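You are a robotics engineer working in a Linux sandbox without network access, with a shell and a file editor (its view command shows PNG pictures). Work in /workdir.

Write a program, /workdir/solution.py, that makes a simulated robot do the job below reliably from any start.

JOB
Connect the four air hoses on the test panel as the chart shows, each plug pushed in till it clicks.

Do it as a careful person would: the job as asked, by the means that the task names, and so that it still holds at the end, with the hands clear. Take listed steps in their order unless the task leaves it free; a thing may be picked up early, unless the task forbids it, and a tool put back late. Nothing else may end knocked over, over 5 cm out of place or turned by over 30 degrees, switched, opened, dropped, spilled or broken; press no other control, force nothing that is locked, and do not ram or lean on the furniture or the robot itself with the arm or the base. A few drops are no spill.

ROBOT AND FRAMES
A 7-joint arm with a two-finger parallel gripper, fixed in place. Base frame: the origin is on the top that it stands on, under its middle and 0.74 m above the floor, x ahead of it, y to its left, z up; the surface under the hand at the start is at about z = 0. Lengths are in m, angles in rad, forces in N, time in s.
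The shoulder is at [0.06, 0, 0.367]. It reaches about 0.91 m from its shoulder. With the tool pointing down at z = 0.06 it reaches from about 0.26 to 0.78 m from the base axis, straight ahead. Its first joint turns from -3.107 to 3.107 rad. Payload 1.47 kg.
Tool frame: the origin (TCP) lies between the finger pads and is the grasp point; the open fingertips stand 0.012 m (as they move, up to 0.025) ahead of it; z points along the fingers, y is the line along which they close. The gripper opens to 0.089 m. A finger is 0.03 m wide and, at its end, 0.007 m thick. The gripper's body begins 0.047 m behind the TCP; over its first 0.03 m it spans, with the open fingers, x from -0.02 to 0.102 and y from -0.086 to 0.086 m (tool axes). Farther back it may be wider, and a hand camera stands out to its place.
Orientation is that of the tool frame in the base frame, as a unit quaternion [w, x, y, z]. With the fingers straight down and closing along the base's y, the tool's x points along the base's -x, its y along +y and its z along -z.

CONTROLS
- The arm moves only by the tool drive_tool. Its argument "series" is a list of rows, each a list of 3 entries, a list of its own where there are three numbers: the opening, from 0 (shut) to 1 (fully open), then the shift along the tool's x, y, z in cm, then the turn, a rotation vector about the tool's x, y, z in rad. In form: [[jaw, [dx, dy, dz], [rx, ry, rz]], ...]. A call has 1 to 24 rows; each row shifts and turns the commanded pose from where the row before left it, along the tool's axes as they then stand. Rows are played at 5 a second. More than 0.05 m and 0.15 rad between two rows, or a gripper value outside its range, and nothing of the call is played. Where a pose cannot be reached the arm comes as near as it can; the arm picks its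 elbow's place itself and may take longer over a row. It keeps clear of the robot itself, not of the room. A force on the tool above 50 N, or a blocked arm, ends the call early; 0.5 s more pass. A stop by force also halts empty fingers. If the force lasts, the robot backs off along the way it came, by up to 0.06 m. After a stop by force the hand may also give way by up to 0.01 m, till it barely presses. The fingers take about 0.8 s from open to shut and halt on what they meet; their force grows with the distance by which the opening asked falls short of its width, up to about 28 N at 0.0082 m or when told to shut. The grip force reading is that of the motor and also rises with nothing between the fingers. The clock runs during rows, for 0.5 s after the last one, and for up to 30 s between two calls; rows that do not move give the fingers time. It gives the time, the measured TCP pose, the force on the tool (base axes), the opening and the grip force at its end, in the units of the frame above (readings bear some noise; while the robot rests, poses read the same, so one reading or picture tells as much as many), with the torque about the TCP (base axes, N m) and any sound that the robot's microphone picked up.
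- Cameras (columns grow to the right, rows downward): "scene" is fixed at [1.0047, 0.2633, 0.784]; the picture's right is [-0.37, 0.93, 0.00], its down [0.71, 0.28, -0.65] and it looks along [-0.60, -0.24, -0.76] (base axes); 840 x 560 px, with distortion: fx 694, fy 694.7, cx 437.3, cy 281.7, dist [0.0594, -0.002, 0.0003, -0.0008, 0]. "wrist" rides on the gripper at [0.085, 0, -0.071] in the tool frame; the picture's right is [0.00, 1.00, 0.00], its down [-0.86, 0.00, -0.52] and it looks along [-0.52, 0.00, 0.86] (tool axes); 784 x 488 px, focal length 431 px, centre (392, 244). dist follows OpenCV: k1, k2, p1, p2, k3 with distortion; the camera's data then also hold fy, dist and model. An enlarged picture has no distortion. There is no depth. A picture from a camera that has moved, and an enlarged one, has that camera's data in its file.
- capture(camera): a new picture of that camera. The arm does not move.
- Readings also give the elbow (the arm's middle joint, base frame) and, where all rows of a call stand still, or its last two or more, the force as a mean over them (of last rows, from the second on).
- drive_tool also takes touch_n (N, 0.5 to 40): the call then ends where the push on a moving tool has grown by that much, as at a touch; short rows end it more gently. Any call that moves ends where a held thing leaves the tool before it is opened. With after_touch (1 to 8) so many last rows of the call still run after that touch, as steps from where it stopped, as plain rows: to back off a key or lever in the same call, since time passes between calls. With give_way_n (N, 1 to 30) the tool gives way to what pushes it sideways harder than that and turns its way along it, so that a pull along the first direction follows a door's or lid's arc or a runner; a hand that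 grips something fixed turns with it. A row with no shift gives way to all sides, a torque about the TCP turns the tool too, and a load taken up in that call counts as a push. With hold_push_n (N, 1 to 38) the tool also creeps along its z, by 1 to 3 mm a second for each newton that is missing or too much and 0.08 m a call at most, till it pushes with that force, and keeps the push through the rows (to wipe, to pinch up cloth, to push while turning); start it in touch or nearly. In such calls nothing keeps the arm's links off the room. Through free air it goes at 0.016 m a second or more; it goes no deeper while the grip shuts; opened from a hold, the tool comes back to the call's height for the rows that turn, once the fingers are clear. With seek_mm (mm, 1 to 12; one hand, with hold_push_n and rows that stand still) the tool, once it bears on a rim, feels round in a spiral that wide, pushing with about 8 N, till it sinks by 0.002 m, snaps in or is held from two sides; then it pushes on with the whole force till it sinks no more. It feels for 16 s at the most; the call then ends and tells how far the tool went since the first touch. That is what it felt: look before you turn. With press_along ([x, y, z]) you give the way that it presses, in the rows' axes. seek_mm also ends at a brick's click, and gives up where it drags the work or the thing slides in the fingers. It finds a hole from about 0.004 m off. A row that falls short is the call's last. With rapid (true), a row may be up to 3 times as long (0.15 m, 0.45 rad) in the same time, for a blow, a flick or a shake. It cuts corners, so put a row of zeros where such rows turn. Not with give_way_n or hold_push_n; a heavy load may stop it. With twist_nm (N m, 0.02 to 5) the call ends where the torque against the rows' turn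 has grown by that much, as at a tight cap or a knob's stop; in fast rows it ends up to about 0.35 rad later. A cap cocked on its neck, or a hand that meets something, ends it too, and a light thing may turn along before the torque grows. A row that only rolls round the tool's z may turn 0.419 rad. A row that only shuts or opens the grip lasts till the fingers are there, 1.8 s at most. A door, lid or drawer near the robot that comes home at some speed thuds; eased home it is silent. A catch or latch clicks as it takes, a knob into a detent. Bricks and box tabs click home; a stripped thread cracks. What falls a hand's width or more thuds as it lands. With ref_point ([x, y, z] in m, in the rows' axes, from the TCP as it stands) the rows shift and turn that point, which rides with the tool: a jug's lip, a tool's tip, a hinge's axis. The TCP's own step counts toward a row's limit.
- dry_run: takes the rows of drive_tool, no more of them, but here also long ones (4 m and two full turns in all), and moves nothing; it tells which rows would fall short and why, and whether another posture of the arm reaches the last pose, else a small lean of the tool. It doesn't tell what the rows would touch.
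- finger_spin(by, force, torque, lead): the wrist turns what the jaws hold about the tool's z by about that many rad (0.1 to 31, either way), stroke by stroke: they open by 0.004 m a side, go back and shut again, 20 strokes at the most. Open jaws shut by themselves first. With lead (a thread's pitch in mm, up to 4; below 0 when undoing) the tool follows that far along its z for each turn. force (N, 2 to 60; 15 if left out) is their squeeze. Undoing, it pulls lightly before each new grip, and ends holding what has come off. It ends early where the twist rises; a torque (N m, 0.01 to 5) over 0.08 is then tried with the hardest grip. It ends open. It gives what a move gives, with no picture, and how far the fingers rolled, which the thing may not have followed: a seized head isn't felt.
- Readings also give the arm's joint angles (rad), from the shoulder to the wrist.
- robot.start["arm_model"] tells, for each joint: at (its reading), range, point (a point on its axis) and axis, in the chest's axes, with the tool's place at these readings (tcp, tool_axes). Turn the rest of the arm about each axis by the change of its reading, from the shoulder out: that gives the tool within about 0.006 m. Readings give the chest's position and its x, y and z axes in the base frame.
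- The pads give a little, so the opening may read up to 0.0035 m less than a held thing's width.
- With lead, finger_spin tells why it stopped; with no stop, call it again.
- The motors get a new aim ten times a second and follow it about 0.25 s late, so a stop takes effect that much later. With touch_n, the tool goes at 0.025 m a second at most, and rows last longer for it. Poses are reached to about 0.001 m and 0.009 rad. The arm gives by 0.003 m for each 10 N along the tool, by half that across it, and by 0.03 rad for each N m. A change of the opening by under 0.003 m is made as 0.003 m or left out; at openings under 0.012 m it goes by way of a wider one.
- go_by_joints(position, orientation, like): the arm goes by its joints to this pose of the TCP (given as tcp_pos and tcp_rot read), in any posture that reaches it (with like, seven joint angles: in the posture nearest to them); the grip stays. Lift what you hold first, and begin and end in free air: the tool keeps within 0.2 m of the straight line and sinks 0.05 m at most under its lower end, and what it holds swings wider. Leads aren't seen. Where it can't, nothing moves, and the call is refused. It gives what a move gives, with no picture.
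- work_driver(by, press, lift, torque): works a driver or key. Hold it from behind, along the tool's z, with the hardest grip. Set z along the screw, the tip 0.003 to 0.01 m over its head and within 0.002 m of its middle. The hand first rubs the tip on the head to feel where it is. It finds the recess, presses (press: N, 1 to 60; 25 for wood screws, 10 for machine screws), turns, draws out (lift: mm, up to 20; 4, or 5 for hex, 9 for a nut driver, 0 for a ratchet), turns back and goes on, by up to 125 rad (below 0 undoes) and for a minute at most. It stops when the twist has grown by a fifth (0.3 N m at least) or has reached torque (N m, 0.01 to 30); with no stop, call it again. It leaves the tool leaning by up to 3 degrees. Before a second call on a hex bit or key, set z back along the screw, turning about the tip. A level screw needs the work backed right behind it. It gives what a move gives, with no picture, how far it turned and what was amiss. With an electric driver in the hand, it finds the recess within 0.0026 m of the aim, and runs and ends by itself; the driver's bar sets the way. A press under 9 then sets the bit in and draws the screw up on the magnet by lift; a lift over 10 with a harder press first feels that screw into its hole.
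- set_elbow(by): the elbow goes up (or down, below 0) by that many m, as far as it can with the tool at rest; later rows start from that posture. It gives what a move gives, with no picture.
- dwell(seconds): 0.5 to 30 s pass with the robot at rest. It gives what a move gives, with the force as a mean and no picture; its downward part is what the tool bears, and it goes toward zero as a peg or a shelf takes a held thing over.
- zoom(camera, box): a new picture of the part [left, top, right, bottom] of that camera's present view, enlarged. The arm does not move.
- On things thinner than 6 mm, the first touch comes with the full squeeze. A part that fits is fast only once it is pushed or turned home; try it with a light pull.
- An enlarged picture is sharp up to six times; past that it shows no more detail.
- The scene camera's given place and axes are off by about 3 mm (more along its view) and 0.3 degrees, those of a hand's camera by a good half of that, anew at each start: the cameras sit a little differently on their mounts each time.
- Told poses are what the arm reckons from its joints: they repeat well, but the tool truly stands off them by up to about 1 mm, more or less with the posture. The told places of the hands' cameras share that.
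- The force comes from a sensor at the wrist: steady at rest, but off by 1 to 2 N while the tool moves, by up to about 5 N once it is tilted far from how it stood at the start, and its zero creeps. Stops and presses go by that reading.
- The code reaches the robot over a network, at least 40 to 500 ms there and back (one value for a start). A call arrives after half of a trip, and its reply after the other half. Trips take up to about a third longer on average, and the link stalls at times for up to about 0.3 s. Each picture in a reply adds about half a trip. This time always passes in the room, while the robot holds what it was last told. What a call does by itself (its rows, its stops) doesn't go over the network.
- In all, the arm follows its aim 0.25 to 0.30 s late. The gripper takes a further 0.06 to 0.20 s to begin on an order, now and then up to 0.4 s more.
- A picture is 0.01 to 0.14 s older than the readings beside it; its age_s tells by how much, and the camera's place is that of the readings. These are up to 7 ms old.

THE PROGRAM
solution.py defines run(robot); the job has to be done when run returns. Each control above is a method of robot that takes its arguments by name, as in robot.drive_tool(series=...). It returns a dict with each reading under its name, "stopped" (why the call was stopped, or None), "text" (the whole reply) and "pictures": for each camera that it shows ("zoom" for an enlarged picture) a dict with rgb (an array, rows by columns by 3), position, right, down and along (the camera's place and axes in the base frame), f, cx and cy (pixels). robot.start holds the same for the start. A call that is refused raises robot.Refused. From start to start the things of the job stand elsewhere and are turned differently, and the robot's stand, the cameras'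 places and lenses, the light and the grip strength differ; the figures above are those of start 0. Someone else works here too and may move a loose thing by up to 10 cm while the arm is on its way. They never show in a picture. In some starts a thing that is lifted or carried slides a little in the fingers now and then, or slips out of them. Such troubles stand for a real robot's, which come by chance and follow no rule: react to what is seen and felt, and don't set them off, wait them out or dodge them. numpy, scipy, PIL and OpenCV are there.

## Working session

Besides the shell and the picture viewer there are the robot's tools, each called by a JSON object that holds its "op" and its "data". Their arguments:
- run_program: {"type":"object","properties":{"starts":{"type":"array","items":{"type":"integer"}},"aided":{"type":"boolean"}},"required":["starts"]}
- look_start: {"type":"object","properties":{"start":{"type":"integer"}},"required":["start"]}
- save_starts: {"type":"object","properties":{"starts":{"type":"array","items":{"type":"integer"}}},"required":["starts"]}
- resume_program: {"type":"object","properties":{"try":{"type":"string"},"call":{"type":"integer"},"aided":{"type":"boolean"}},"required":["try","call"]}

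Start 0 reads:
time_s: 0.0
tcp_pos: [0.3726, 0.1214, 0.2986]
tcp_rot: [0.001, 0.001, 1.0, 0.0]
force: [0.0, 0.0, 0.0]
moment: [0.0, 0.0, 0.0]
finger_gap: 0.0888
finger_force: 0.0
joint angles: [1.155, -0.572, -0.71, 2.524, -0.407, 1.107, -2.419]
elbow: [0.0412, -0.129, 0.635]
chest position: [-0.0002, 0.0, 0.3671]
chest axes: [[1.0, 0.0, 0.0], [0.0, 1.0, 0.0], [0.0, 0.0, 1.0]]
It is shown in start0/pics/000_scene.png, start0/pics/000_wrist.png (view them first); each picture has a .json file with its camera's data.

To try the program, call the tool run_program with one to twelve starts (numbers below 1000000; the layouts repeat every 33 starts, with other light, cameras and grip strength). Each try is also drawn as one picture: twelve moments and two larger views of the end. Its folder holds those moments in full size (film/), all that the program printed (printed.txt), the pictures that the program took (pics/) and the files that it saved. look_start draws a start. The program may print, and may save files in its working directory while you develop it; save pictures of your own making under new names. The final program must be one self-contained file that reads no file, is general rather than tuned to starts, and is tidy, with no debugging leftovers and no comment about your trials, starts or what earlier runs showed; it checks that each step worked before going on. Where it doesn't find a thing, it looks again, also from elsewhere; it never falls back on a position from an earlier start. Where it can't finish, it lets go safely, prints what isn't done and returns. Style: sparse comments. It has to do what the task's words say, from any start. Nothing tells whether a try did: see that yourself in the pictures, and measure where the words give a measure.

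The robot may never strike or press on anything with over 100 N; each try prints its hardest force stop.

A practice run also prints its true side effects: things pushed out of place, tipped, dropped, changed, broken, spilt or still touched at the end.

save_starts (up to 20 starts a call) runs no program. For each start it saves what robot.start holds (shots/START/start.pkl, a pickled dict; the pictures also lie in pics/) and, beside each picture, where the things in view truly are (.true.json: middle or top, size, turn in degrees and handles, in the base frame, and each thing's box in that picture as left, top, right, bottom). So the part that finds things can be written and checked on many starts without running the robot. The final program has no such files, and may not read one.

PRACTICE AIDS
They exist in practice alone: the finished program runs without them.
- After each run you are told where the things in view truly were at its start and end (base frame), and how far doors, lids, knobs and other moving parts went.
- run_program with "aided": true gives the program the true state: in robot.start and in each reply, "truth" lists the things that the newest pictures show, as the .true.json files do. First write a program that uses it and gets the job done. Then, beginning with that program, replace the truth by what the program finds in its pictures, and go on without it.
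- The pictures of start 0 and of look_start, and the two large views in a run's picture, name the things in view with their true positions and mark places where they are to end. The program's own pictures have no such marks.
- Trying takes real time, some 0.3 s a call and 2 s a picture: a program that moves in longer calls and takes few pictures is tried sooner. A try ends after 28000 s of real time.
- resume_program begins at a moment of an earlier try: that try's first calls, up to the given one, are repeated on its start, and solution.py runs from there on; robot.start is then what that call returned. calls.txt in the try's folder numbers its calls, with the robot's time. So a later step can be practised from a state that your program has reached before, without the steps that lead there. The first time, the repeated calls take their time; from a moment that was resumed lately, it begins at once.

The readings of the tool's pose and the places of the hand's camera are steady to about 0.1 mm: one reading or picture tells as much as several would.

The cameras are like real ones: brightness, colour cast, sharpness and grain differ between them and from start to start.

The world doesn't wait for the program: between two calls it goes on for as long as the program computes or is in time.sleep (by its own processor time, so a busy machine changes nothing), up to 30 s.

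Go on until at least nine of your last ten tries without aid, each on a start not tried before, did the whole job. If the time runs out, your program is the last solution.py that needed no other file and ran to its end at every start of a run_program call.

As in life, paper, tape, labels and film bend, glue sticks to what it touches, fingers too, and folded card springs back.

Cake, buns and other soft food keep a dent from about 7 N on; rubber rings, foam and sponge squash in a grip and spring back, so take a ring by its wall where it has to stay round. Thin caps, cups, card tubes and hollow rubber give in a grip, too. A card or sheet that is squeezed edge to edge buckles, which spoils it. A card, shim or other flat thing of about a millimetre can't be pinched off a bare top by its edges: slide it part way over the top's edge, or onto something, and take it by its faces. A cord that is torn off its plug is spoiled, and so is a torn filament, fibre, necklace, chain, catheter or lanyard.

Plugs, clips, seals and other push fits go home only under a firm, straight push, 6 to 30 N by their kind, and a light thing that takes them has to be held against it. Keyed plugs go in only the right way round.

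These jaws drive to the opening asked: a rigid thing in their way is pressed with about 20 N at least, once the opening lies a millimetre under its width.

```bash
cd /workdir; ls -laR . | head -50; cat start0/pics/*.json; nproc; free -g; python3 -c "import cv2, numpy, scipy; print(cv2.__version__, numpy.__version__, scipy.__version__)"
```

```text
.:
total 16
drwxr-xr-x  4 agent agent 4096 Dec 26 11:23 .
drwxr-xr-x 22 root  root  4096 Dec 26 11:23 ..
drwxr-xr-x  2 agent agent 4096 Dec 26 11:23 pics
drwxr-xr-x  3 agent agent 4096 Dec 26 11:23 start0

./pics:
total 8
drwxr-xr-x 2 agent agent 4096 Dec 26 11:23 .
drwxr-xr-x 4 agent agent 4096 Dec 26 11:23 ..

./start0:
total 12
drwxr-xr-x 3 agent agent 4096 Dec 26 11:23 .
drwxr-xr-x 4 agent agent 4096 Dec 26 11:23 ..
drwxr-xr-x 2 agent agent 4096 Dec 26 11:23 pics

./start0/pics:
total 1080
drwxr-xr-x 2 agent agent   4096 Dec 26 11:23 .
drwxr-xr-x 3 agent agent   4096 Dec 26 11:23 ..
-rw-r--r-- 1 agent agent    274 Jan  1  1970 000_scene.json
-rw-r--r-- 1 agent agent 604795 Jan  1  1970 000_scene.png
-rw-r--r-- 1 agent agent    194 Jan  1  1970 000_wrist.json
-rw-r--r-- 1 agent agent 482337 Jan  1  1970 000_wrist.png
{"position": [1.0047, 0.2633, 0.784], "right": [-0.3702, 0.9289, 0.0], "down": [0.7094, 0.2827, -0.6456], "along": [-0.5997, -0.239, -0.7637], "f": 694.0, "cx": 437.3, "cy": 281.7, "fy": 694.7, "dist": [0.0594, -0.002, 0.0003, -0.0008, 0], "model": "radial", "age_s": 0.132}{"position": [0.2874, 0.1213, 0.3697], "right": [0.0023, 1.0, 0.0006], "down": [0.855, -0.0023, 0.5187], "along": [0.5187, -0.0008, -0.855], "f": 431.3, "cx": 392.0, "cy": 244.0, "age_s": 0.121}2
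               total        used        free      shared  buff/cache   available
Mem:               3           0           3           0           0           3
Swap:              0           0           0
4.12.0 2.3.5 1.16.1
```

View /workdir/start0/pics/000_scene.png

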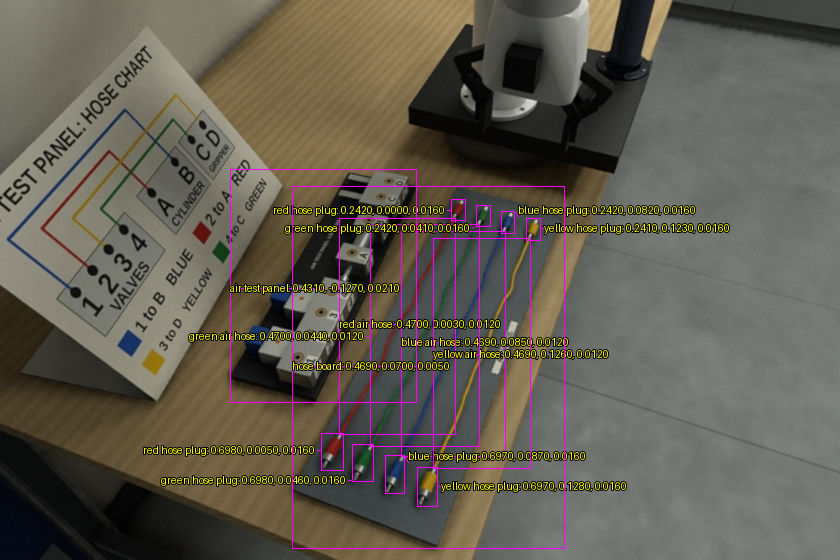

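View /workdir/start0/pics/000_wrist.png

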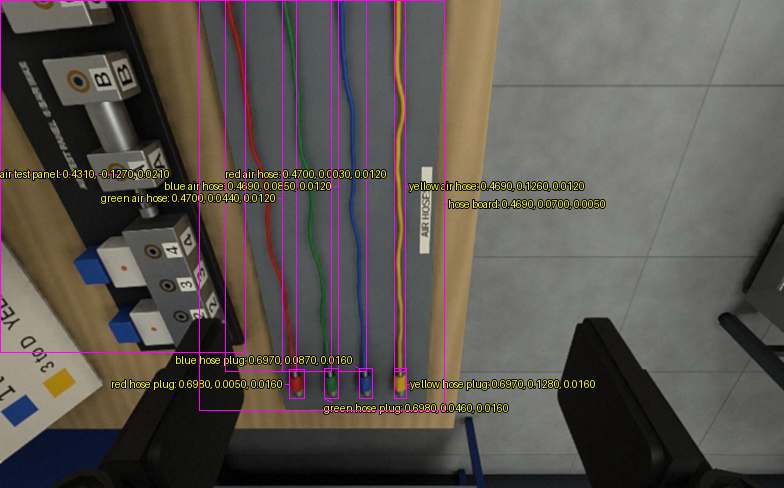

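{"op": "save_starts", "data": {"starts": [0,1,2,3,4,5,6,7,8,9,10,11,12,13,14,15,16,17,18,19]}}

```text
shots/0: start.pkl, pics/000_scene.true.json, pics/000_wrist.true.json
shots/1: start.pkl, pics/000_scene.true.json, pics/000_wrist.true.json
shots/2: start.pkl, pics/000_scene.true.json, pics/000_wrist.true.json
shots/3: start.pkl, pics/000_scene.true.json, pics/000_wrist.true.json
shots/4: start.pkl, pics/000_scene.true.json, pics/000_wrist.true.json
shots/5: start.pkl, pics/000_scene.true.json, pics/000_wrist.true.json
shots/6: start.pkl, pics/000_scene.true.json, pics/000_wrist.true.json
shots/7: start.pkl, pics/000_scene.true.json, pics/000_wrist.true.json
shots/8: start.pkl, pics/000_scene.true.json, pics/000_wrist.true.json
shots/9: start.pkl, pics/000_scene.true.json, pics/000_wrist.true.json
shots/10: start.pkl, pics/000_scene.true.json, pics/000_wrist.true.json
shots/11: start.pkl, pics/000_scene.true.json, pics/000_wrist.true.json
shots/12: start.pkl, pics/000_scene.true.json, pics/000_wrist.true.json
shots/13: start.pkl, pics/000_scene.true.json, pics/000_wrist.true.json
shots/14: start.pkl, pics/000_scene.true.json, pics/000_wrist.true.json
shots/15: start.pkl, pics/000_scene.true.json, pics/000_wrist.true.json
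shots/16: start.pkl, pics/000_scene.true.json, pics/000_wrist.true.json
shots/17: start.pkl, pics/000_scene.true.json, pics/000_wrist.true.json
shots/18: start.pkl, pics/000_scene.true.json, pics/000_wrist.true.json
shots/19: start.pkl, pics/000_scene.true.json, pics/000_wrist.true.json
```

```bash
cd /workdir; ls -R shots/0; cat shots/0/pics/000_scene.true.json; echo; python3 -c "
import pickle
d=pickle.load(open('shots/0/start.pkl','rb'))
for k,v in d.items():
    if k=='pictures':
        for c,p in v.items():
            print(c,{a:(b if a!='rgb' else b.shape) for a,b in p.items()})
    else: print(k,':',v)
"
```

```text
shots/0:
pics
start.pkl

shots/0/pics:
000_scene.json
000_scene.png
000_scene.true.json
000_wrist.json
000_wrist.png
000_wrist.true.json
{"time_s": 0.0, "things": [{"name": "blue air hose", "centre": [0.469, 0.085, 0.012], "corners": [[0.671, 0.087, 0.016], [0.267, 0.083, 0.016], [0.267, 0.083, 0.016], [0.671, 0.087, 0.016]], "top_z": 0.016, "box": [401, 231, 505, 456]}, {"name": "blue hose plug", "centre": [0.697, 0.087, 0.016], "size": [0.015, 0.015, 0.04], "yaw": -89.0, "tilt": 90, "foot_top_z": [0.006, 0.025], "box": [385, 455, 404, 493]}, {"name": "blue hose plug", "centre": [0.242, 0.082, 0.016], "size": [0.015, 0.015, 0.04], "yaw": -89.0, "tilt": 90, "foot_top_z": [0.006, 0.025], "box": [501, 211, 514, 233]}, {"name": "red air hose", "centre": [0.47, 0.003, 0.012], "corners": [[0.672, 0.005, 0.016], [0.268, 0.001, 0.016], [0.268, 0.001, 0.016], [0.672, 0.005, 0.016]], "top_z": 0.016, "box": [339, 218, 455, 434]}, {"name": "red hose plug", "centre": [0.698, 0.005, 0.016], "size": [0.015, 0.015, 0.04], "yaw": -89.0, "tilt": 90, "foot_top_z": [0.006, 0.025], "box": [321, 433, 343, 470]}, {"name": "red hose plug", "centre": [0.242, 0.0, 0.016],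 "size": [0.015, 0.015, 0.04], "yaw": -89.0, "tilt": 90, "foot_top_z": [0.006, 0.025], "box": [451, 199, 465, 220]}, {"name": "yellow air hose", "centre": [0.469, 0.126, 0.012], "corners": [[0.671, 0.128, 0.016], [0.267, 0.124, 0.016], [0.267, 0.124, 0.016], [0.671, 0.128, 0.016]], "top_z": 0.016, "box": [433, 238, 530, 468]}, {"name": "yellow hose plug", "centre": [0.697, 0.128, 0.016], "size": [0.015, 0.015, 0.04], "yaw": -89.0, "tilt": 90, "foot_top_z": [0.006, 0.025], "box": [417, 467, 437, 506]}, {"name": "yellow hose plug", "centre": [0.241, 0.123, 0.016], "size": [0.015, 0.015, 0.04], "yaw": -89.0, "tilt": 90, "foot_top_z": [0.006, 0.025], "box": [526, 218, 540, 240]}, {"name": "green air hose", "centre": [0.47, 0.044, 0.012], "corners": [[0.672, 0.046, 0.016], [0.268, 0.042, 0.016], [0.268, 0.042, 0.016], [0.672, 0.046, 0.016]], "top_z": 0.016, "box": [370, 224, 479, 446]}, {"name": "green hose plug", "centre": [0.698, 0.046, 0.016], "size": [0.015, 0.015, 0.04], "yaw": -89.0, "tilt": 90, "foot_top_z": [0.006, 0.025], "box": [352, 444, 373, 481]}, {"name": "green hose plug", "centre": [0.242, 0.041, 0.016], "size": [0.015, 0.015, 0.04], "yaw": -89.0, "tilt": 90, "foot_top_z": [0.006, 0.025], "box": [476, 205, 490, 226]}, {"name": "hose board", "centre": [0.469, 0.07, 0.005], "size": [0.56, 0.18, 0.009], "yaw": -179.0, "tilt": 0, "foot_top_z": [0.0, 0.009], "box": [292, 186, 564, 548]}, {"name": "air test panel", "centre": [0.431, -0.127, 0.021], "size": [0.42, 0.12, 0.042], "yaw": -175.0, "tilt": 0, "foot_top_z": [0.0, 0.042], "box": [230, 169, 416, 402]}]}
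stopped : None
text : time_s: 0.0
tcp_pos: [0.3726, 0.1214, 0.2986]
tcp_rot: [0.001, 0.001, 1.0, 0.0]
force: [0.0, 0.0, 0.0]
moment: [0.0, 0.0, 0.0]
finger_gap: 0.0888
finger_force: 0.0
joint angles: [1.155, -0.572, -0.71, 2.524, -0.407, 1.107, -2.419]
elbow: [0.0412, -0.129, 0.635]
chest position: [-0.0002, 0.0, 0.3671]
chest axes: [[1.0, 0.0, 0.0], [0.0, 1.0, 0.0], [0.0, 0.0, 1.0]]
time_s : 0.0
tcp_pos : [0.3726, 0.1214, 0.2986]
tcp_rot : [0.001, 0.001, 1.0, 0.0]
force : [0.0, 0.0, 0.0]
moment : [0.0, 0.0, 0.0]
finger_gap : 0.0888
finger_force : 0.0
joint angles : [1.155, -0.572, -0.71, 2.524, -0.407, 1.107, -2.419]
elbow : [0.0412, -0.129, 0.635]
chest position : [-0.0002, 0.0, 0.3671]
chest axes : [[1.0, 0.0, 0.0], [0.0, 1.0, 0.0], [0.0, 0.0, 1.0]]
scene {'position': array([1.0047, 0.2633, 0.784 ]), 'right': array([-0.3702,  0.9289,  0.    ]), 'down': array([ 0.7094,  0.2827, -0.6456]), 'along': array([-0.5997, -0.239 , -0.7637]), 'f': 694.0, 'cx': 437.3, 'cy': 281.7, 'fy': 694.7, 'dist': array([ 0.0594, -0.002 ,  0.0003, -0.0008,  0.    ]), 'model': 'radial', 'age_s': 0.132, 'rgb': (560, 840, 3)}
wrist {'position': array([0.2874, 0.1213, 0.3697]), 'right': array([2.3e-03, 1.0e+00, 6.0e-04]), 'down': array([ 0.855 , -0.0023,  0.5187]), 'along': array([ 5.187e-01, -8.000e-04, -8.550e-01]), 'f': 431.3, 'cx': 392.0, 'cy': 244.0, 'age_s': 0.121, 'rgb': (488, 784, 3)}
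arm_model : {'at': [1.15628, -0.57282, -0.71105, 2.5241, -0.40719, 1.10602, -2.4199], 'range': [[-3.05433, 3.05433], [-2.02458, 2.05949], [-3.05433, 3.05433], [-0.05236, 3.15905], [-3.05433, 3.05433], [-1.65806, 3.10669], [-3.05433, 3.05433]], 'point': [[0.06, 0.0, 0.0], [0.06, 0.0, 0.0], [-0.004, -0.1454, 0.2463], [0.0409, -0.1286, 0.2678], [0.3153, 0.0713, 0.1782], [0.3153, 0.0713, 0.1782], [0.3725, 0.1215, 0.0813]], 'axis': [[0.0, 0.0, 1.0], [-0.9153, 0.4028, 0.0], [-0.2183, -0.4961, 0.8404], [-0.4725, 0.8072, 0.3538], [0.6724, 0.5897, -0.4474], [-0.6595, 0.7517, -0.0005], [0.0011, 0.0003, -1.0]], 'slides': [False, False, False, False, False, False, False], 'tcp': [0.3727, 0.1215, -0.0685], 'tool_axes': [[-1.0, 0.0015, -0.0011], [0.0015, 1.0, 0.0003], [0.0011, 0.0003, -1.0]]}
```

{"op": "save_starts", "data": {"starts": [20,21,22,23,24,25,26,27,28,29,30,31,32]}}

```text
shots/20: start.pkl, pics/000_scene.true.json, pics/000_wrist.true.json
shots/21: start.pkl, pics/000_scene.true.json, pics/000_wrist.true.json
shots/22: start.pkl, pics/000_scene.true.json, pics/000_wrist.true.json
shots/23: start.pkl, pics/000_scene.true.json, pics/000_wrist.true.json
shots/24: start.pkl, pics/000_scene.true.json, pics/000_wrist.true.json
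shots/25: start.pkl, pics/000_scene.true.json, pics/000_wrist.true.json
shots/26: start.pkl, pics/000_scene.true.json, pics/000_wrist.true.json
shots/27: start.pkl, pics/000_scene.true.json, pics/000_wrist.true.json
shots/28: start.pkl, pics/000_scene.true.json, pics/000_wrist.true.json
shots/29: start.pkl, pics/000_scene.true.json, pics/000_wrist.true.json
shots/30: start.pkl, pics/000_scene.true.json, pics/000_wrist.true.json
shots/31: start.pkl, pics/000_scene.true.json, pics/000_wrist.true.json
shots/32: start.pkl, pics/000_scene.true.json, pics/000_wrist.true.json
```

```bash
cd /workdir; mkdir -p tmp; python3 -c "
import pickle,cv2,numpy as np,json
for g in range(3):
    ims=[]
    for s in range(g*12,g*12+12):
        if s>32: ims.append(np.zeros((373,560,3),np.uint8)); continue
        d=pickle.load(open(f'shots/{s}/start.pkl','rb'))
        im=cv2.resize(d['pictures']['scene']['rgb'][...,::-1].copy(),(560,373),interpolation=cv2.INTER_AREA)
        cv2.putText(im,str(s),(5,25),0,0.8,(0,255,255),2)
        ims.append(im)
    cv2.imwrite(f'tmp/m{g}.png',np.vstack([np.hstack(ims[i*3:i*3+3]) for i in range(4)]))
for s in range(33):
    d=pickle.load(open(f'shots/{s}/start.pkl','rb'))
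    t=json.load(open(f'shots/{s}/pics/000_scene.true.json'))['things']
    print(s,d['tcp_pos'],np.round(d['pictures']['scene']['position'],2),d['chest position'],[(x['name'][:5],x['centre'],x['yaw'],x['size']) for x in t if x['name'] in('hose board','air test panel')], set(x['name'] for x in t if 'hose' not in x['name'] and 'panel' not in x['name']))
"
```

```text
0 [0.3726, 0.1214, 0.2986] [1.   0.26 0.78] [-0.0002, 0.0, 0.3671] [('hose ', [0.469, 0.07, 0.005], -179.0, [0.56, 0.18, 0.009]), ('air t', [0.431, -0.127, 0.021], -175.0, [0.42, 0.12, 0.042])] set()
1 [0.4572, 0.0669, 0.2648] [-0.21  0.42  0.7 ] [-0.0002, 0.0, 0.367] [('air t', [0.53, 0.011, 0.021], 179.0, [0.42, 0.12, 0.042]), ('hose ', [0.408, 0.212, 0.005], 180.0, [0.56, 0.18, 0.009])] set()
2 [0.5316, 0.0503, 0.2546] [0.02 0.54 0.61] [-0.0001, 0.0001, 0.367] [('air t', [0.535, -0.077, 0.021], 179.0, [0.42, 0.12, 0.042]), ('hose ', [0.587, 0.132, 0.005], 179.0, [0.56, 0.18, 0.009])] set()
3 [0.4248, -0.2071, 0.3498] [-0.06  0.45  0.72] [-0.0003, -0.0, 0.367] [('air t', [0.531, 0.032, 0.021], -176.0, [0.42, 0.12, 0.042])] set()
4 [0.4538, -0.0926, 0.357] [1.08 0.39 0.81] [-0.0003, -0.0001, 0.3669] [('air t', [0.641, -0.114, 0.021], 177.0, [0.42, 0.12, 0.042]), ('hose ', [0.541, 0.068, 0.005], 179.0, [0.56, 0.18, 0.009])] set()
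5 [0.3985, -0.2352, 0.3379] [1.45 0.68 0.86] [0.0001, -0.0, 0.3669] [('air t', [0.548, -0.02, 0.021], -179.0, [0.42, 0.12, 0.042])] {'light switch rocker'}
6 [0.452, 0.2737, 0.2911] [1.25 0.5  0.66] [0.0001, 0.0001, 0.3671] [('hose ', [0.64, 0.172, 0.005], 180.0, [0.56, 0.18, 0.009]), ('air t', [0.587, -0.025, 0.021], 177.0, [0.42, 0.12, 0.042])] set()
7 [0.2948, 0.3912, 0.3268] [1.14 0.26 0.79] [0.0, -0.0001, 0.3669] [('hose ', [0.547, 0.229, 0.005], 177.0, [0.56, 0.18, 0.009])] set()
8 [0.4584, -0.0642, 0.3422] [1.14 0.77 0.92] [0.0001, 0.0, 0.3671] [('air t', [0.477, -0.123, 0.021], -177.0, [0.42, 0.12, 0.042]), ('hose ', [0.526, 0.074, 0.005], 178.0, [0.56, 0.18, 0.009])] set()
9 [0.4879, -0.2173, 0.2789] [0.01 0.37 0.77] [-0.0001, -0.0, 0.3669] [('air t', [0.522, 0.037, 0.021], -176.0, [0.42, 0.12, 0.042])] set()
10 [0.4828, 0.228, 0.297] [-0.1   0.46  0.65] [0.0001, -0.0001, 0.3669] [('hose ', [0.539, 0.17, 0.005], 178.0, [0.56, 0.18, 0.009]), ('air t', [0.477, -0.03, 0.021], 177.0, [0.42, 0.12, 0.042])] set()
11 [0.4434, -0.0151, 0.3236] [1.12 0.41 0.64] [-0.0, 0.0001, 0.367] [('air t', [0.519, -0.026, 0.021], 180.0, [0.42, 0.12, 0.042]), ('hose ', [0.466, 0.18, 0.005], -179.0, [0.56, 0.18, 0.009])] set()
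12 [0.4527, -0.0968, 0.3526] [0.94 0.63 0.76] [-0.0001, -0.0001, 0.3671] [('air t', [0.528, 0.023, 0.021], 176.0, [0.42, 0.12, 0.042])] set()
13 [0.2496, 0.2553, 0.2705] [1.27 0.22 0.34] [-0.0001, -0.0001, 0.367] [('hose ', [0.452, 0.072, 0.005], 175.0, [0.56, 0.18, 0.009])] set()
14 [0.4098, -0.105, 0.3434] [-0.3   0.52  1.03] [-0.0001, -0.0001, 0.3671] [('air t', [0.42, 0.03, 0.021], -174.0, [0.42, 0.12, 0.042])] set()
15 [0.4086, 0.2865, 0.3326] [0.86 0.53 0.84] [-0.0001, -0.0001, 0.367] [('hose ', [0.512, 0.179, 0.005], -180.0, [0.56, 0.18, 0.009]), ('air t', [0.526, -0.009, 0.021], 177.0, [0.42, 0.12, 0.042])] set()
16 [0.2763, 0.2561, 0.2693] [1.09 0.4  0.73] [0.0001, -0.0, 0.3669] [('hose ', [0.552, 0.123, 0.005], 180.0, [0.56, 0.18, 0.009])] set()
17 [0.4266, 0.321, 0.3124] [1.35 0.43 0.61] [0.0001, 0.0, 0.367] [('hose ', [0.637, 0.172, 0.005], -178.0, [0.56, 0.18, 0.009])] set()
18 [0.4003, 0.3531, 0.3538] [1.22 0.57 0.63] [0.0, 0.0001, 0.367] [('hose ', [0.607, 0.244, 0.005], 180.0, [0.56, 0.18, 0.009])] set()
19 [0.263, 0.3168, 0.2956] [1.27 0.57 1.07] [0.0, -0.0001, 0.3668] [('hose ', [0.57, 0.293, 0.005], 180.0, [0.56, 0.18, 0.009])] set()
20 [0.4063, 0.3208, 0.3423] [1.04 0.37 0.89] [-0.0, 0.0001, 0.3671] [('hose ', [0.542, 0.237, 0.005], -179.0, [0.56, 0.18, 0.009])] set()
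21 [0.4964, 0.0272, 0.3021] [-0.02  0.47  0.73] [-0.0001, 0.0, 0.367] [('air t', [0.565, -0.071, 0.021], 175.0, [0.42, 0.12, 0.042]), ('hose ', [0.538, 0.128, 0.005], 178.0, [0.56, 0.18, 0.009])] set()
22 [0.3692, -0.2697, 0.2956] [0.89 0.41 0.88] [-0.0, 0.0001, 0.3671] [('air t', [0.506, -0.089, 0.021], 179.0, [0.42, 0.12, 0.042])] set()
23 [0.4624, 0.009, 0.2588] [-0.26  0.82  0.88] [-0.0001, 0.0, 0.3669] [('air t', [0.593, 0.026, 0.021], -177.0, [0.42, 0.12, 0.042]), ('hose ', [0.546, 0.21, 0.005], 179.0, [0.56, 0.18, 0.009])] set()
24 [0.4392, -0.2146, 0.3011] [1.12 0.21 0.74] [-0.0001, -0.0, 0.3671] [('air t', [0.572, -0.015, 0.021], -177.0, [0.42, 0.12, 0.042])] set()
25 [0.4708, -0.2515, 0.287] [0.05 0.48 0.79] [0.0001, -0.0001, 0.367] [('air t', [0.503, -0.067, 0.021], -175.0, [0.42, 0.12, 0.042])] set()
26 [0.4331, -0.1639, 0.3191] [1.06 0.62 0.67] [0.0001, -0.0001, 0.367] [('air t', [0.581, 0.017, 0.021], -179.0, [0.42, 0.12, 0.042])] set()
27 [0.288, 0.3022, 0.3469] [1.17 0.17 0.69] [0.0, 0.0001, 0.367] [('hose ', [0.481, 0.109, 0.005], -176.0, [0.56, 0.18, 0.009])] set()
28 [0.5297, 0.0691, 0.255] [-0.08  0.51  0.71] [0.0, -0.0001, 0.367] [('air t', [0.46, 0.029, 0.021], 176.0, [0.42, 0.12, 0.042]), ('hose ', [0.495, 0.218, 0.005], -178.0, [0.56, 0.18, 0.009])] set()
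29 [0.3994, 0.0712, 0.342] [1.17 0.31 0.64] [-0.0, -0.0001, 0.3671] [('hose ', [0.513, 0.092, 0.005], -178.0, [0.56, 0.18, 0.009]), ('air t', [0.492, -0.087, 0.021], 179.0, [0.42, 0.12, 0.042])] set()
30 [0.2601, 0.3259, 0.2824] [1.41 0.56 0.85] [-0.0, 0.0001, 0.367] [('hose ', [0.488, 0.241, 0.005], -180.0, [0.56, 0.18, 0.009])] set()
31 [0.1993, 0.3431, 0.2881] [1.08 0.5  0.75] [0.0, 0.0002, 0.3669] [] set()
32 [0.4712, 0.2508, 0.2664] [1.28 0.37 0.61] [-0.0001, 0.0001, 0.367] [('hose ', [0.604, 0.129, 0.005], 179.0, [0.56, 0.18, 0.009]), ('air t', [0.576, -0.073, 0.021], 176.0, [0.42, 0.12, 0.042])] set()
```

View /workdir/tmp/m0.png

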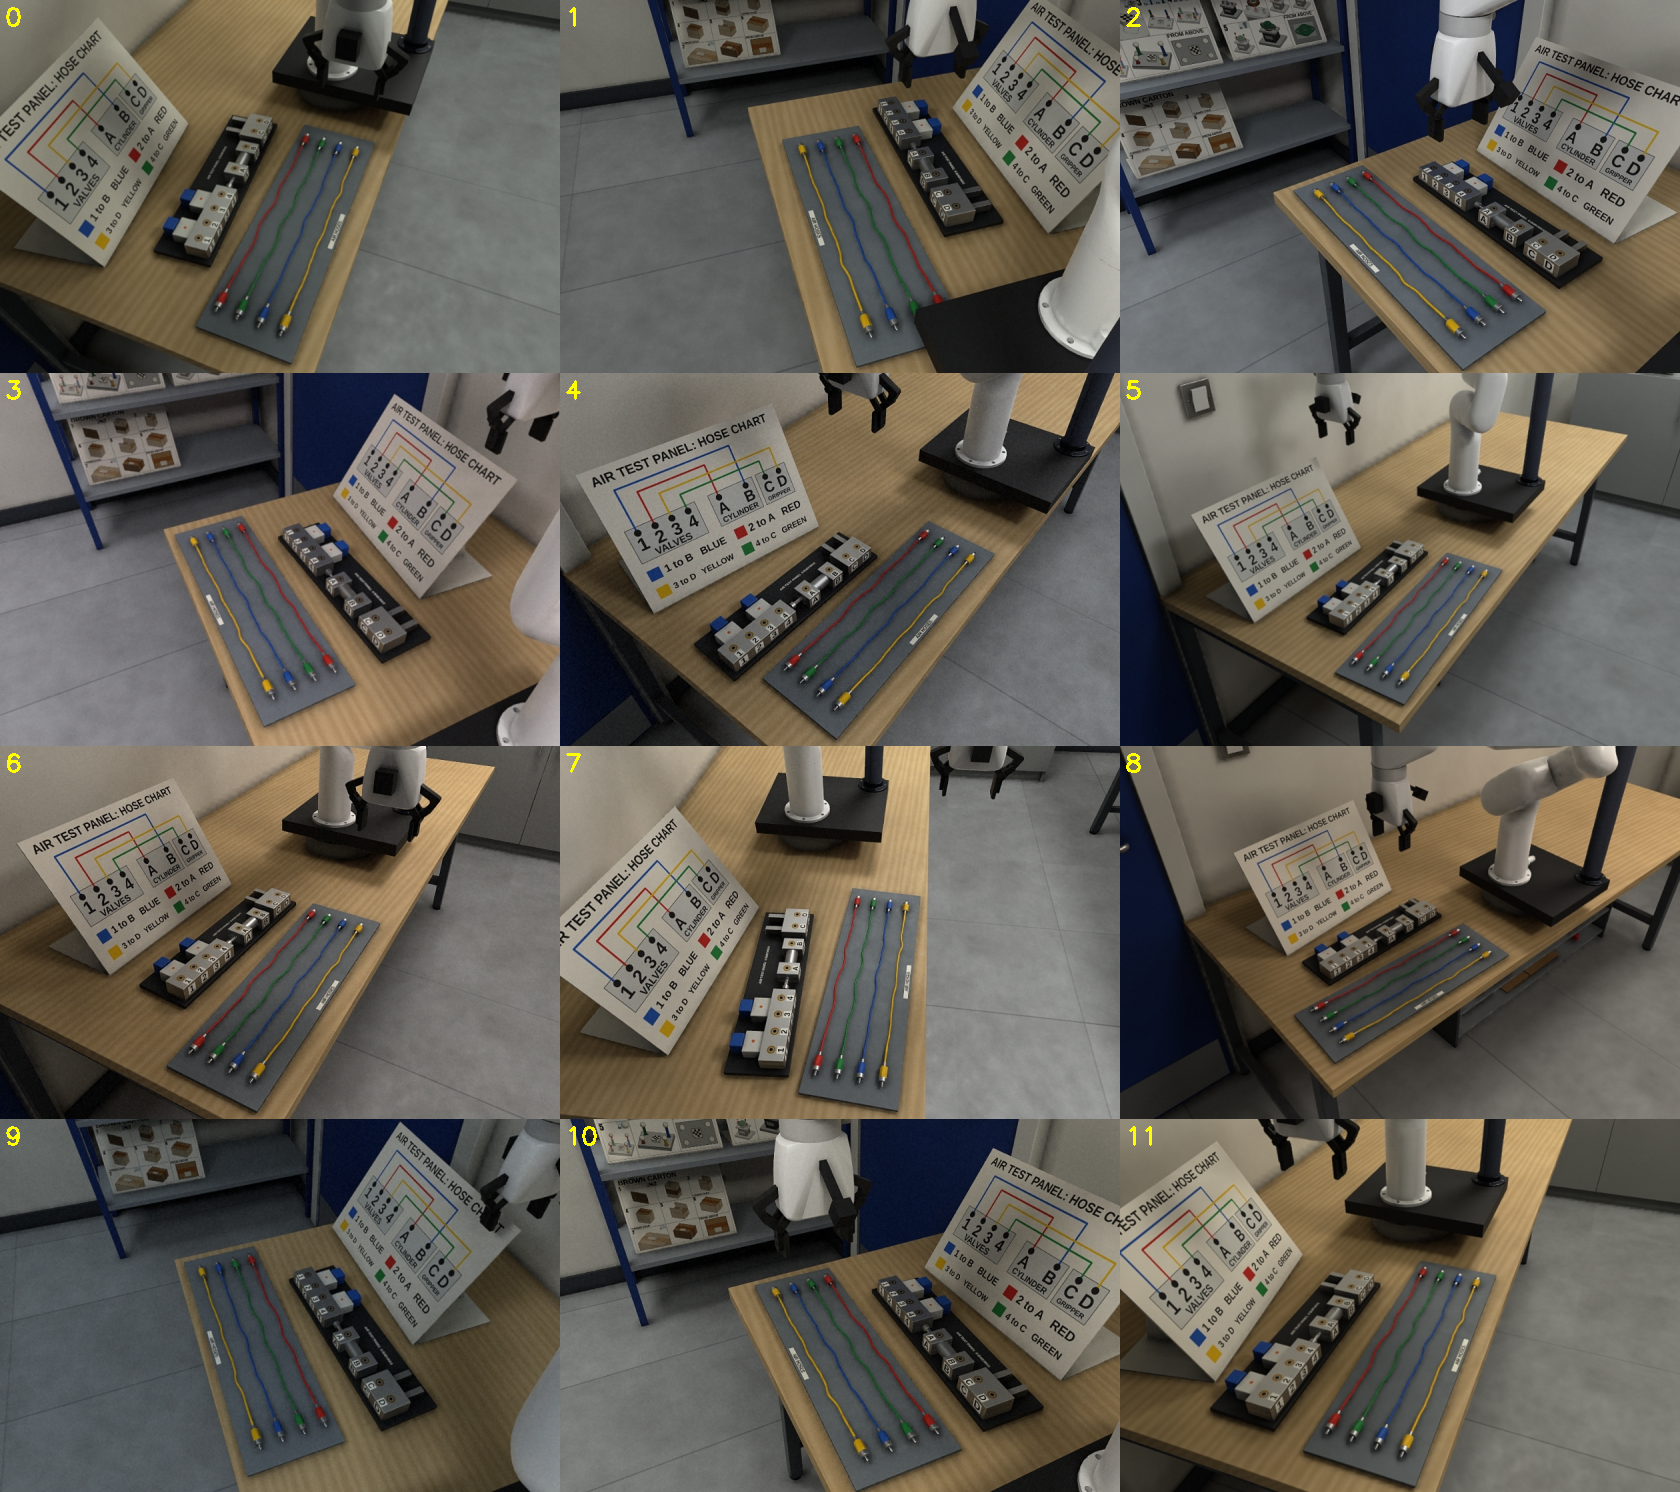

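View /workdir/tmp/m1.png

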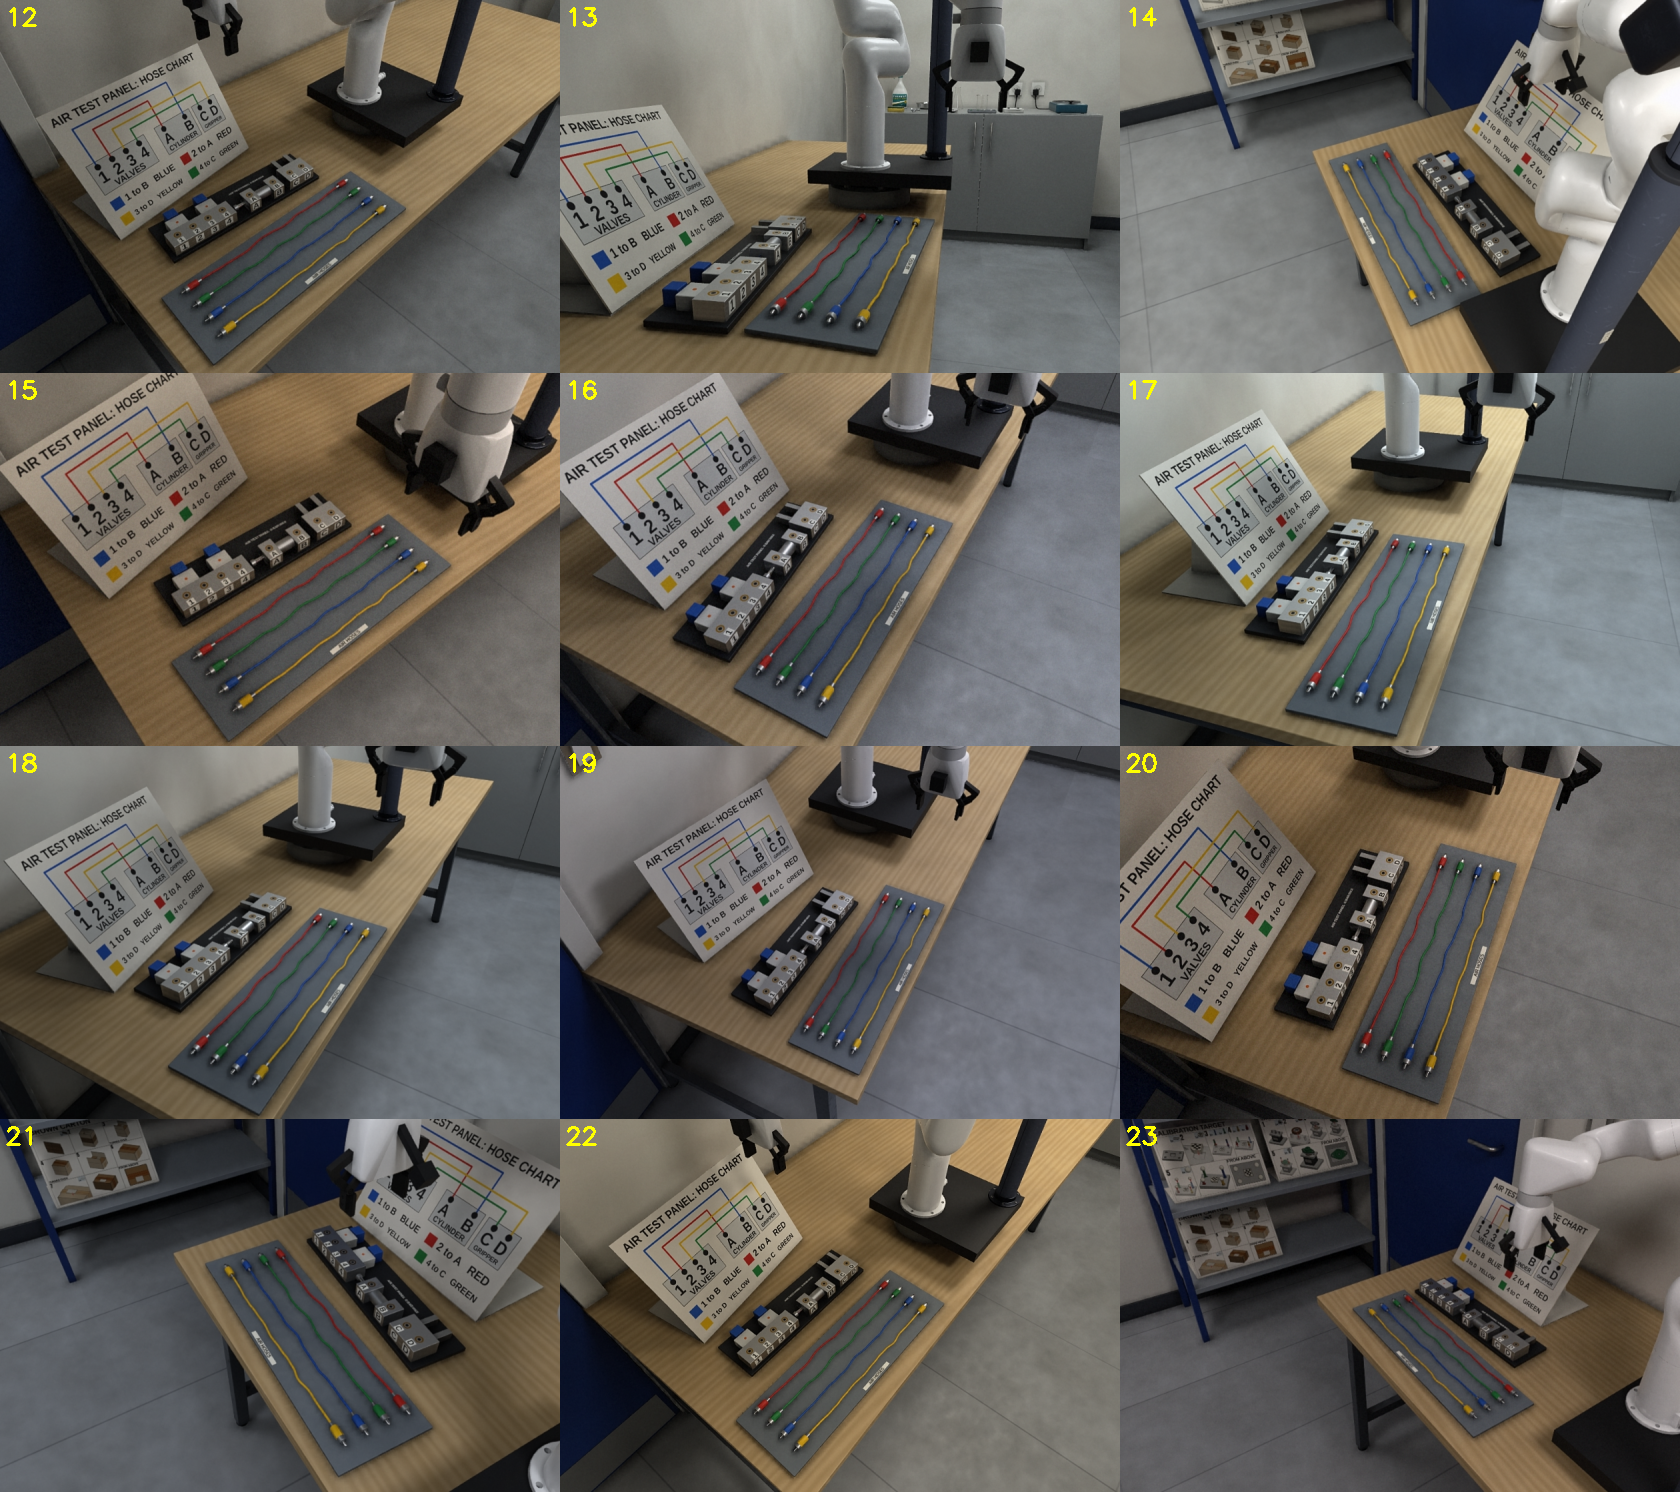

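View /workdir/tmp/m2.png

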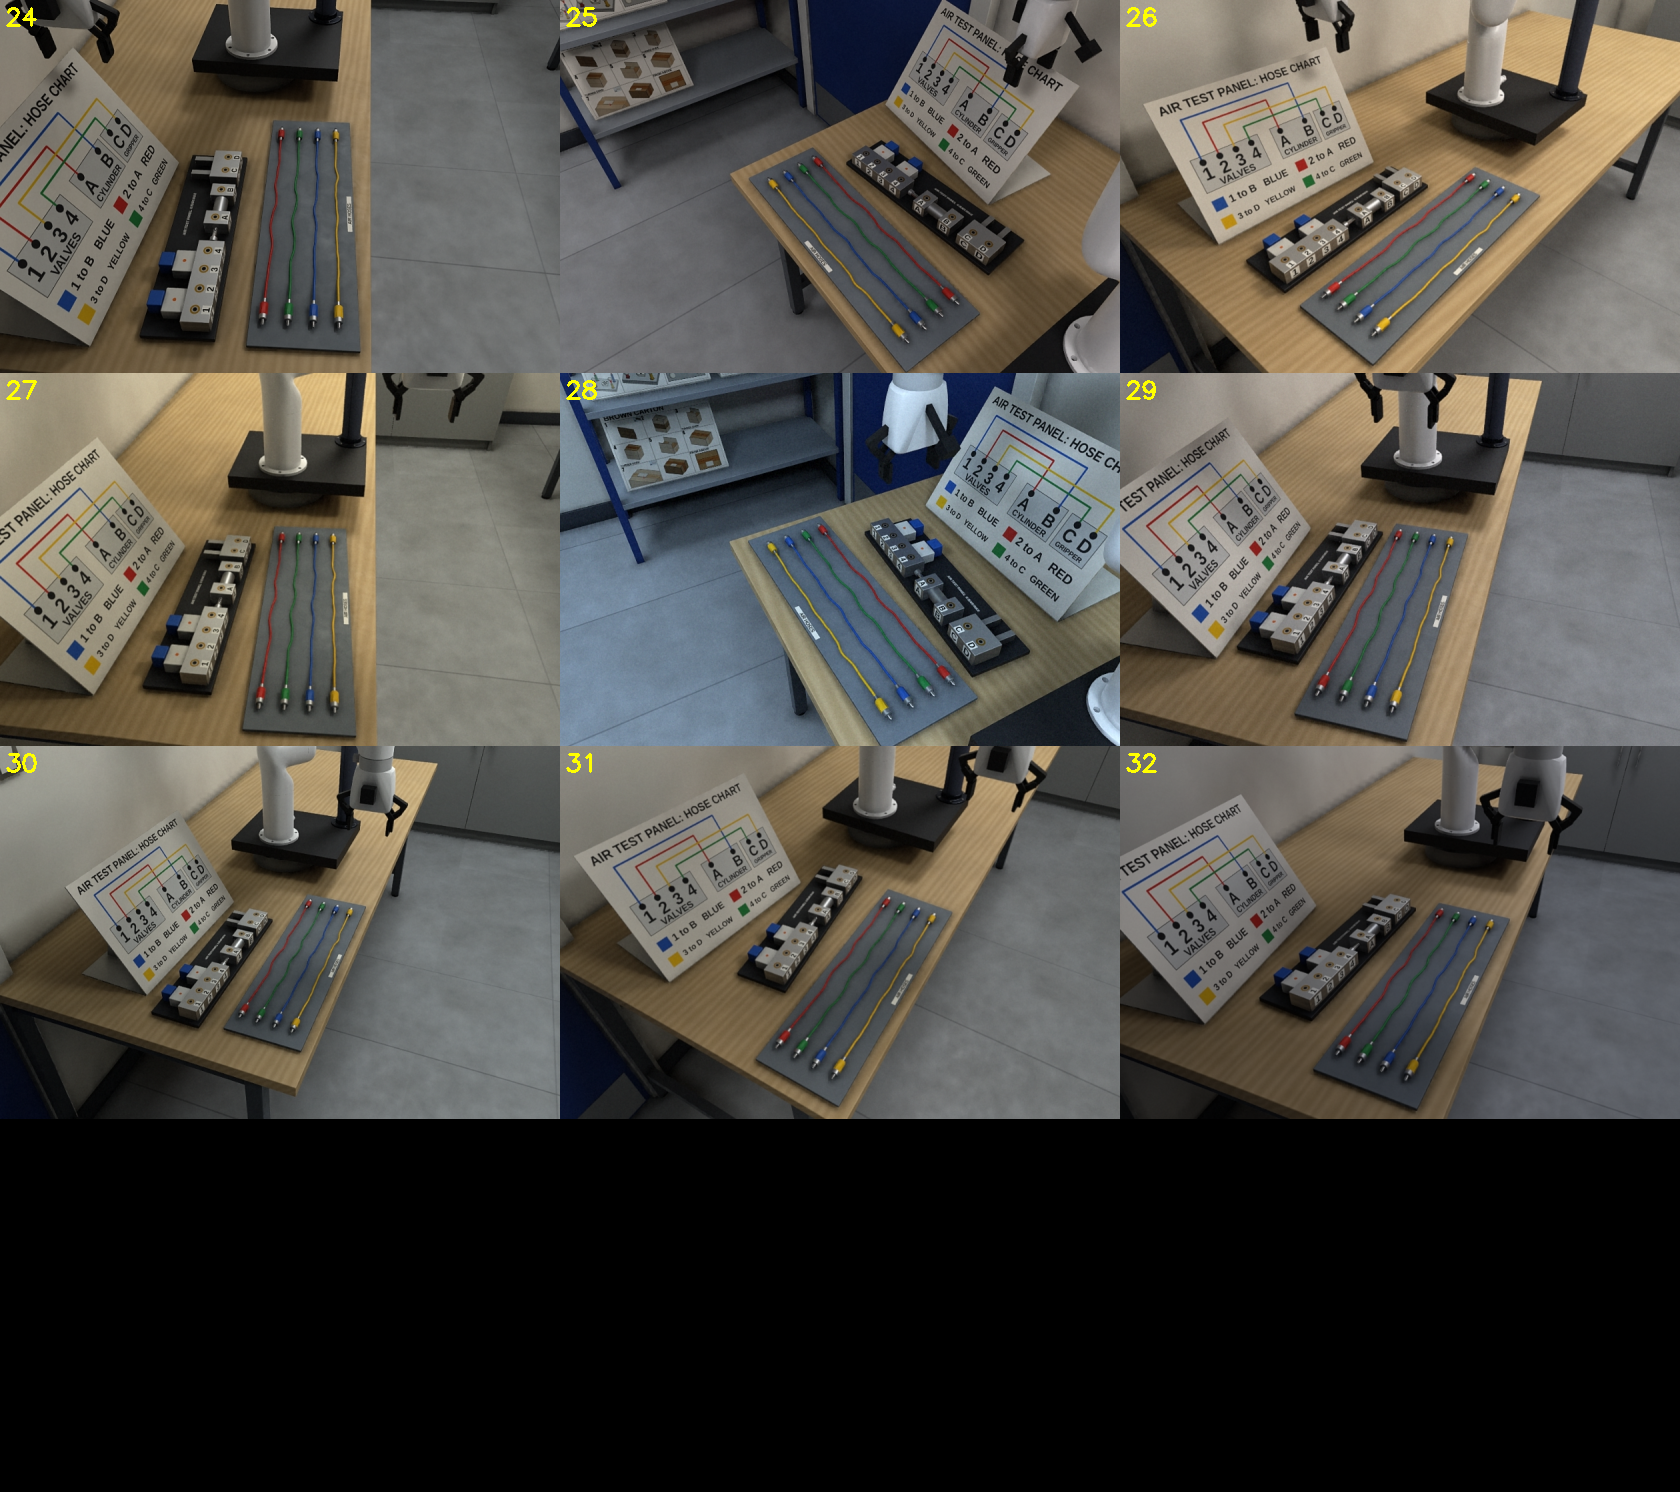

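```bash
cd /workdir; cat > base.py <<'EOF'
import numpy as np, cv2, pickle
from scipy.spatial.transform import Rotation as Rot
np.set_printoptions(precision=4, suppress=True, linewidth=160)
def Rq(q): return Rot.from_quat([q[1],q[2],q[3],q[0]]).as_matrix()
def qR(R):
    q=Rot.from_matrix(R).as_quat(); return [float(q[3]),float(q[0]),float(q[1]),float(q[2])]
def rv(v): return Rot.from_rotvec(v).as_matrix()
def unit(v): v=np.asarray(v,float); return v/np.linalg.norm(v)
def frame(z,x):
    z=unit(z); x=np.asarray(x,float); x=unit(x-z*(x@z)); return np.column_stack([x,np.cross(z,x),z])
class Arm:
    def __init__(s,robot):
        s.r=robot; s.take(robot.start); s.jaw=1.0
    def take(s,o):
        s.o=o
        if 'tcp_pos' in o:
            s.p=np.array(o['tcp_pos']); s.R=Rq(o['tcp_rot']); s.q=np.array(o['joint angles'])
        return o
    def rows(s,p,R,step=0.04,turn=0.13,p0=None,R0=None):
        p0=s.p if p0 is None else p0; R0=s.R if R0 is None else R0
        w=Rot.from_matrix(R0.T@R).as_rotvec(); d=np.asarray(p)-p0
        n=int(max(1,np.ceil(np.linalg.norm(d)/step),np.ceil(np.linalg.norm(w)/turn)))
        return [[s.jaw,[float(v) for v in 100*(R0@rv(w*i/n)).T@d/n],[float(v) for v in w/n]] for i in range(n)]
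    def move(s,p,R=None,jaw=None,step=0.04,turn=0.13,**k):
        R=s.R if R is None else R
        if jaw is not None: s.jaw=jaw
        rows=s.rows(p,R,step,turn)
        for i in range(0,len(rows),24):
            o=s.take(s.r.drive_tool(series=rows[i:i+24],**k))
            if o['stopped']: print('STOP',o['stopped']); break
        print('move t',o['time_s'],'err',s.p-p,np.round(Rot.from_matrix(s.R@R.T).as_rotvec(),3),'F',o['force'],'gap',o['finger_gap'],'q',s.q)
        return o
    def grip(s,jaw):
        s.jaw=jaw
        o=s.take(s.r.drive_tool(series=[[jaw,[0,0,0],[0,0,0]]]))
        print('grip',o['finger_gap'],o['finger_force'],o['force'],o['time_s']); return o
def proj(c,P):
    d=np.asarray(P,float)-c['position']
    z=d@c['along']; x=d@c['right']/z; y=d@c['down']/z
    if 'dist' in c and c['dist'] is not None:
        k1,k2,p1,p2,k3=c['dist']; r=x*x+y*y; g=1+k1*r+k2*r*r+k3*r**3
        x,y=x*g+2*p1*x*y+p2*(r+2*x*x),y*g+p1*(r+2*y*y)+2*p2*x*y
    return np.stack([c['cx']+c['f']*x,c['cy']+c.get('fy',c['f'])*y],-1)
def zoomat(robot,cam,c,P,w):
    u,v=proj(c,P); H,W=c['rgb'].shape[:2]; h=w*H/W
    u=min(max(u,w/2),W-w/2); v=min(max(v,h/2),H-h/2)
    return robot.zoom(camera=cam,box=[int(u-w/2),int(v-h/2),int(u+w/2),int(v+h/2)])
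EOF
cat > exp1.py <<'EOF'
def run(robot):
    a=Arm(robot)
    print(robot.start.keys()); 
    sc=robot.start['pictures']['scene']
    CAM=np.array([0.085,0,-0.071])
    # camera straight down
    D=frame([0,0,-1],[-1,0,0])@rv([0,np.arctan2(.5187,.855),0])
    print(D@np.array([-.52,0,.86]))
    o=a.move(np.array([0.43,-0.10,0.36])-D@CAM,D)
    print(o['text'], o.keys(), o['pictures'].keys())
    o=robot.capture(camera='wrist'); print(o['text'],o.keys()); c=o['pictures']['wrist']
    o=zoomat(robot,'wrist',c,[0.55,-0.09,0.04],260); print(o['text'],{k:v for k,v in o['pictures']['zoom'].items() if k!='rgb'},o['pictures']['zoom']['rgb'].shape)
    o=zoomat(robot,'wrist',c,[0.42,-0.10,0.04],260)
    o=zoomat(robot,'wrist',c,[0.28,-0.11,0.04],260)
    o=a.move(np.array([0.68,0.06,0.2])-D@CAM,D)
    o=robot.capture(camera='wrist'); c=o['pictures']['wrist']
    o=zoomat(robot,'wrist',c,[0.698,0.046,0.016],260)
    o=a.move([0.55,0.06,0.15],frame([0,0,-1],[0.37,-.93,0]),jaw=0.17)
    o=zoomat(robot,'scene',sc,a.p+[0,0,0.04],280)
    o=a.move([0.55,0.06,0.15],frame([0,0,-1],[-.93,-0.37,0]),jaw=0.17)
    o=zoomat(robot,'scene',sc,a.p+[0,0,0.04],280)
    o=robot.capture(camera='wrist')
    o=zoomat(robot,'scene',sc,[0.55,-0.1,0.03],200)
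EOF
cat base.py exp1.py > solution.py
```

```text
(no output)
```

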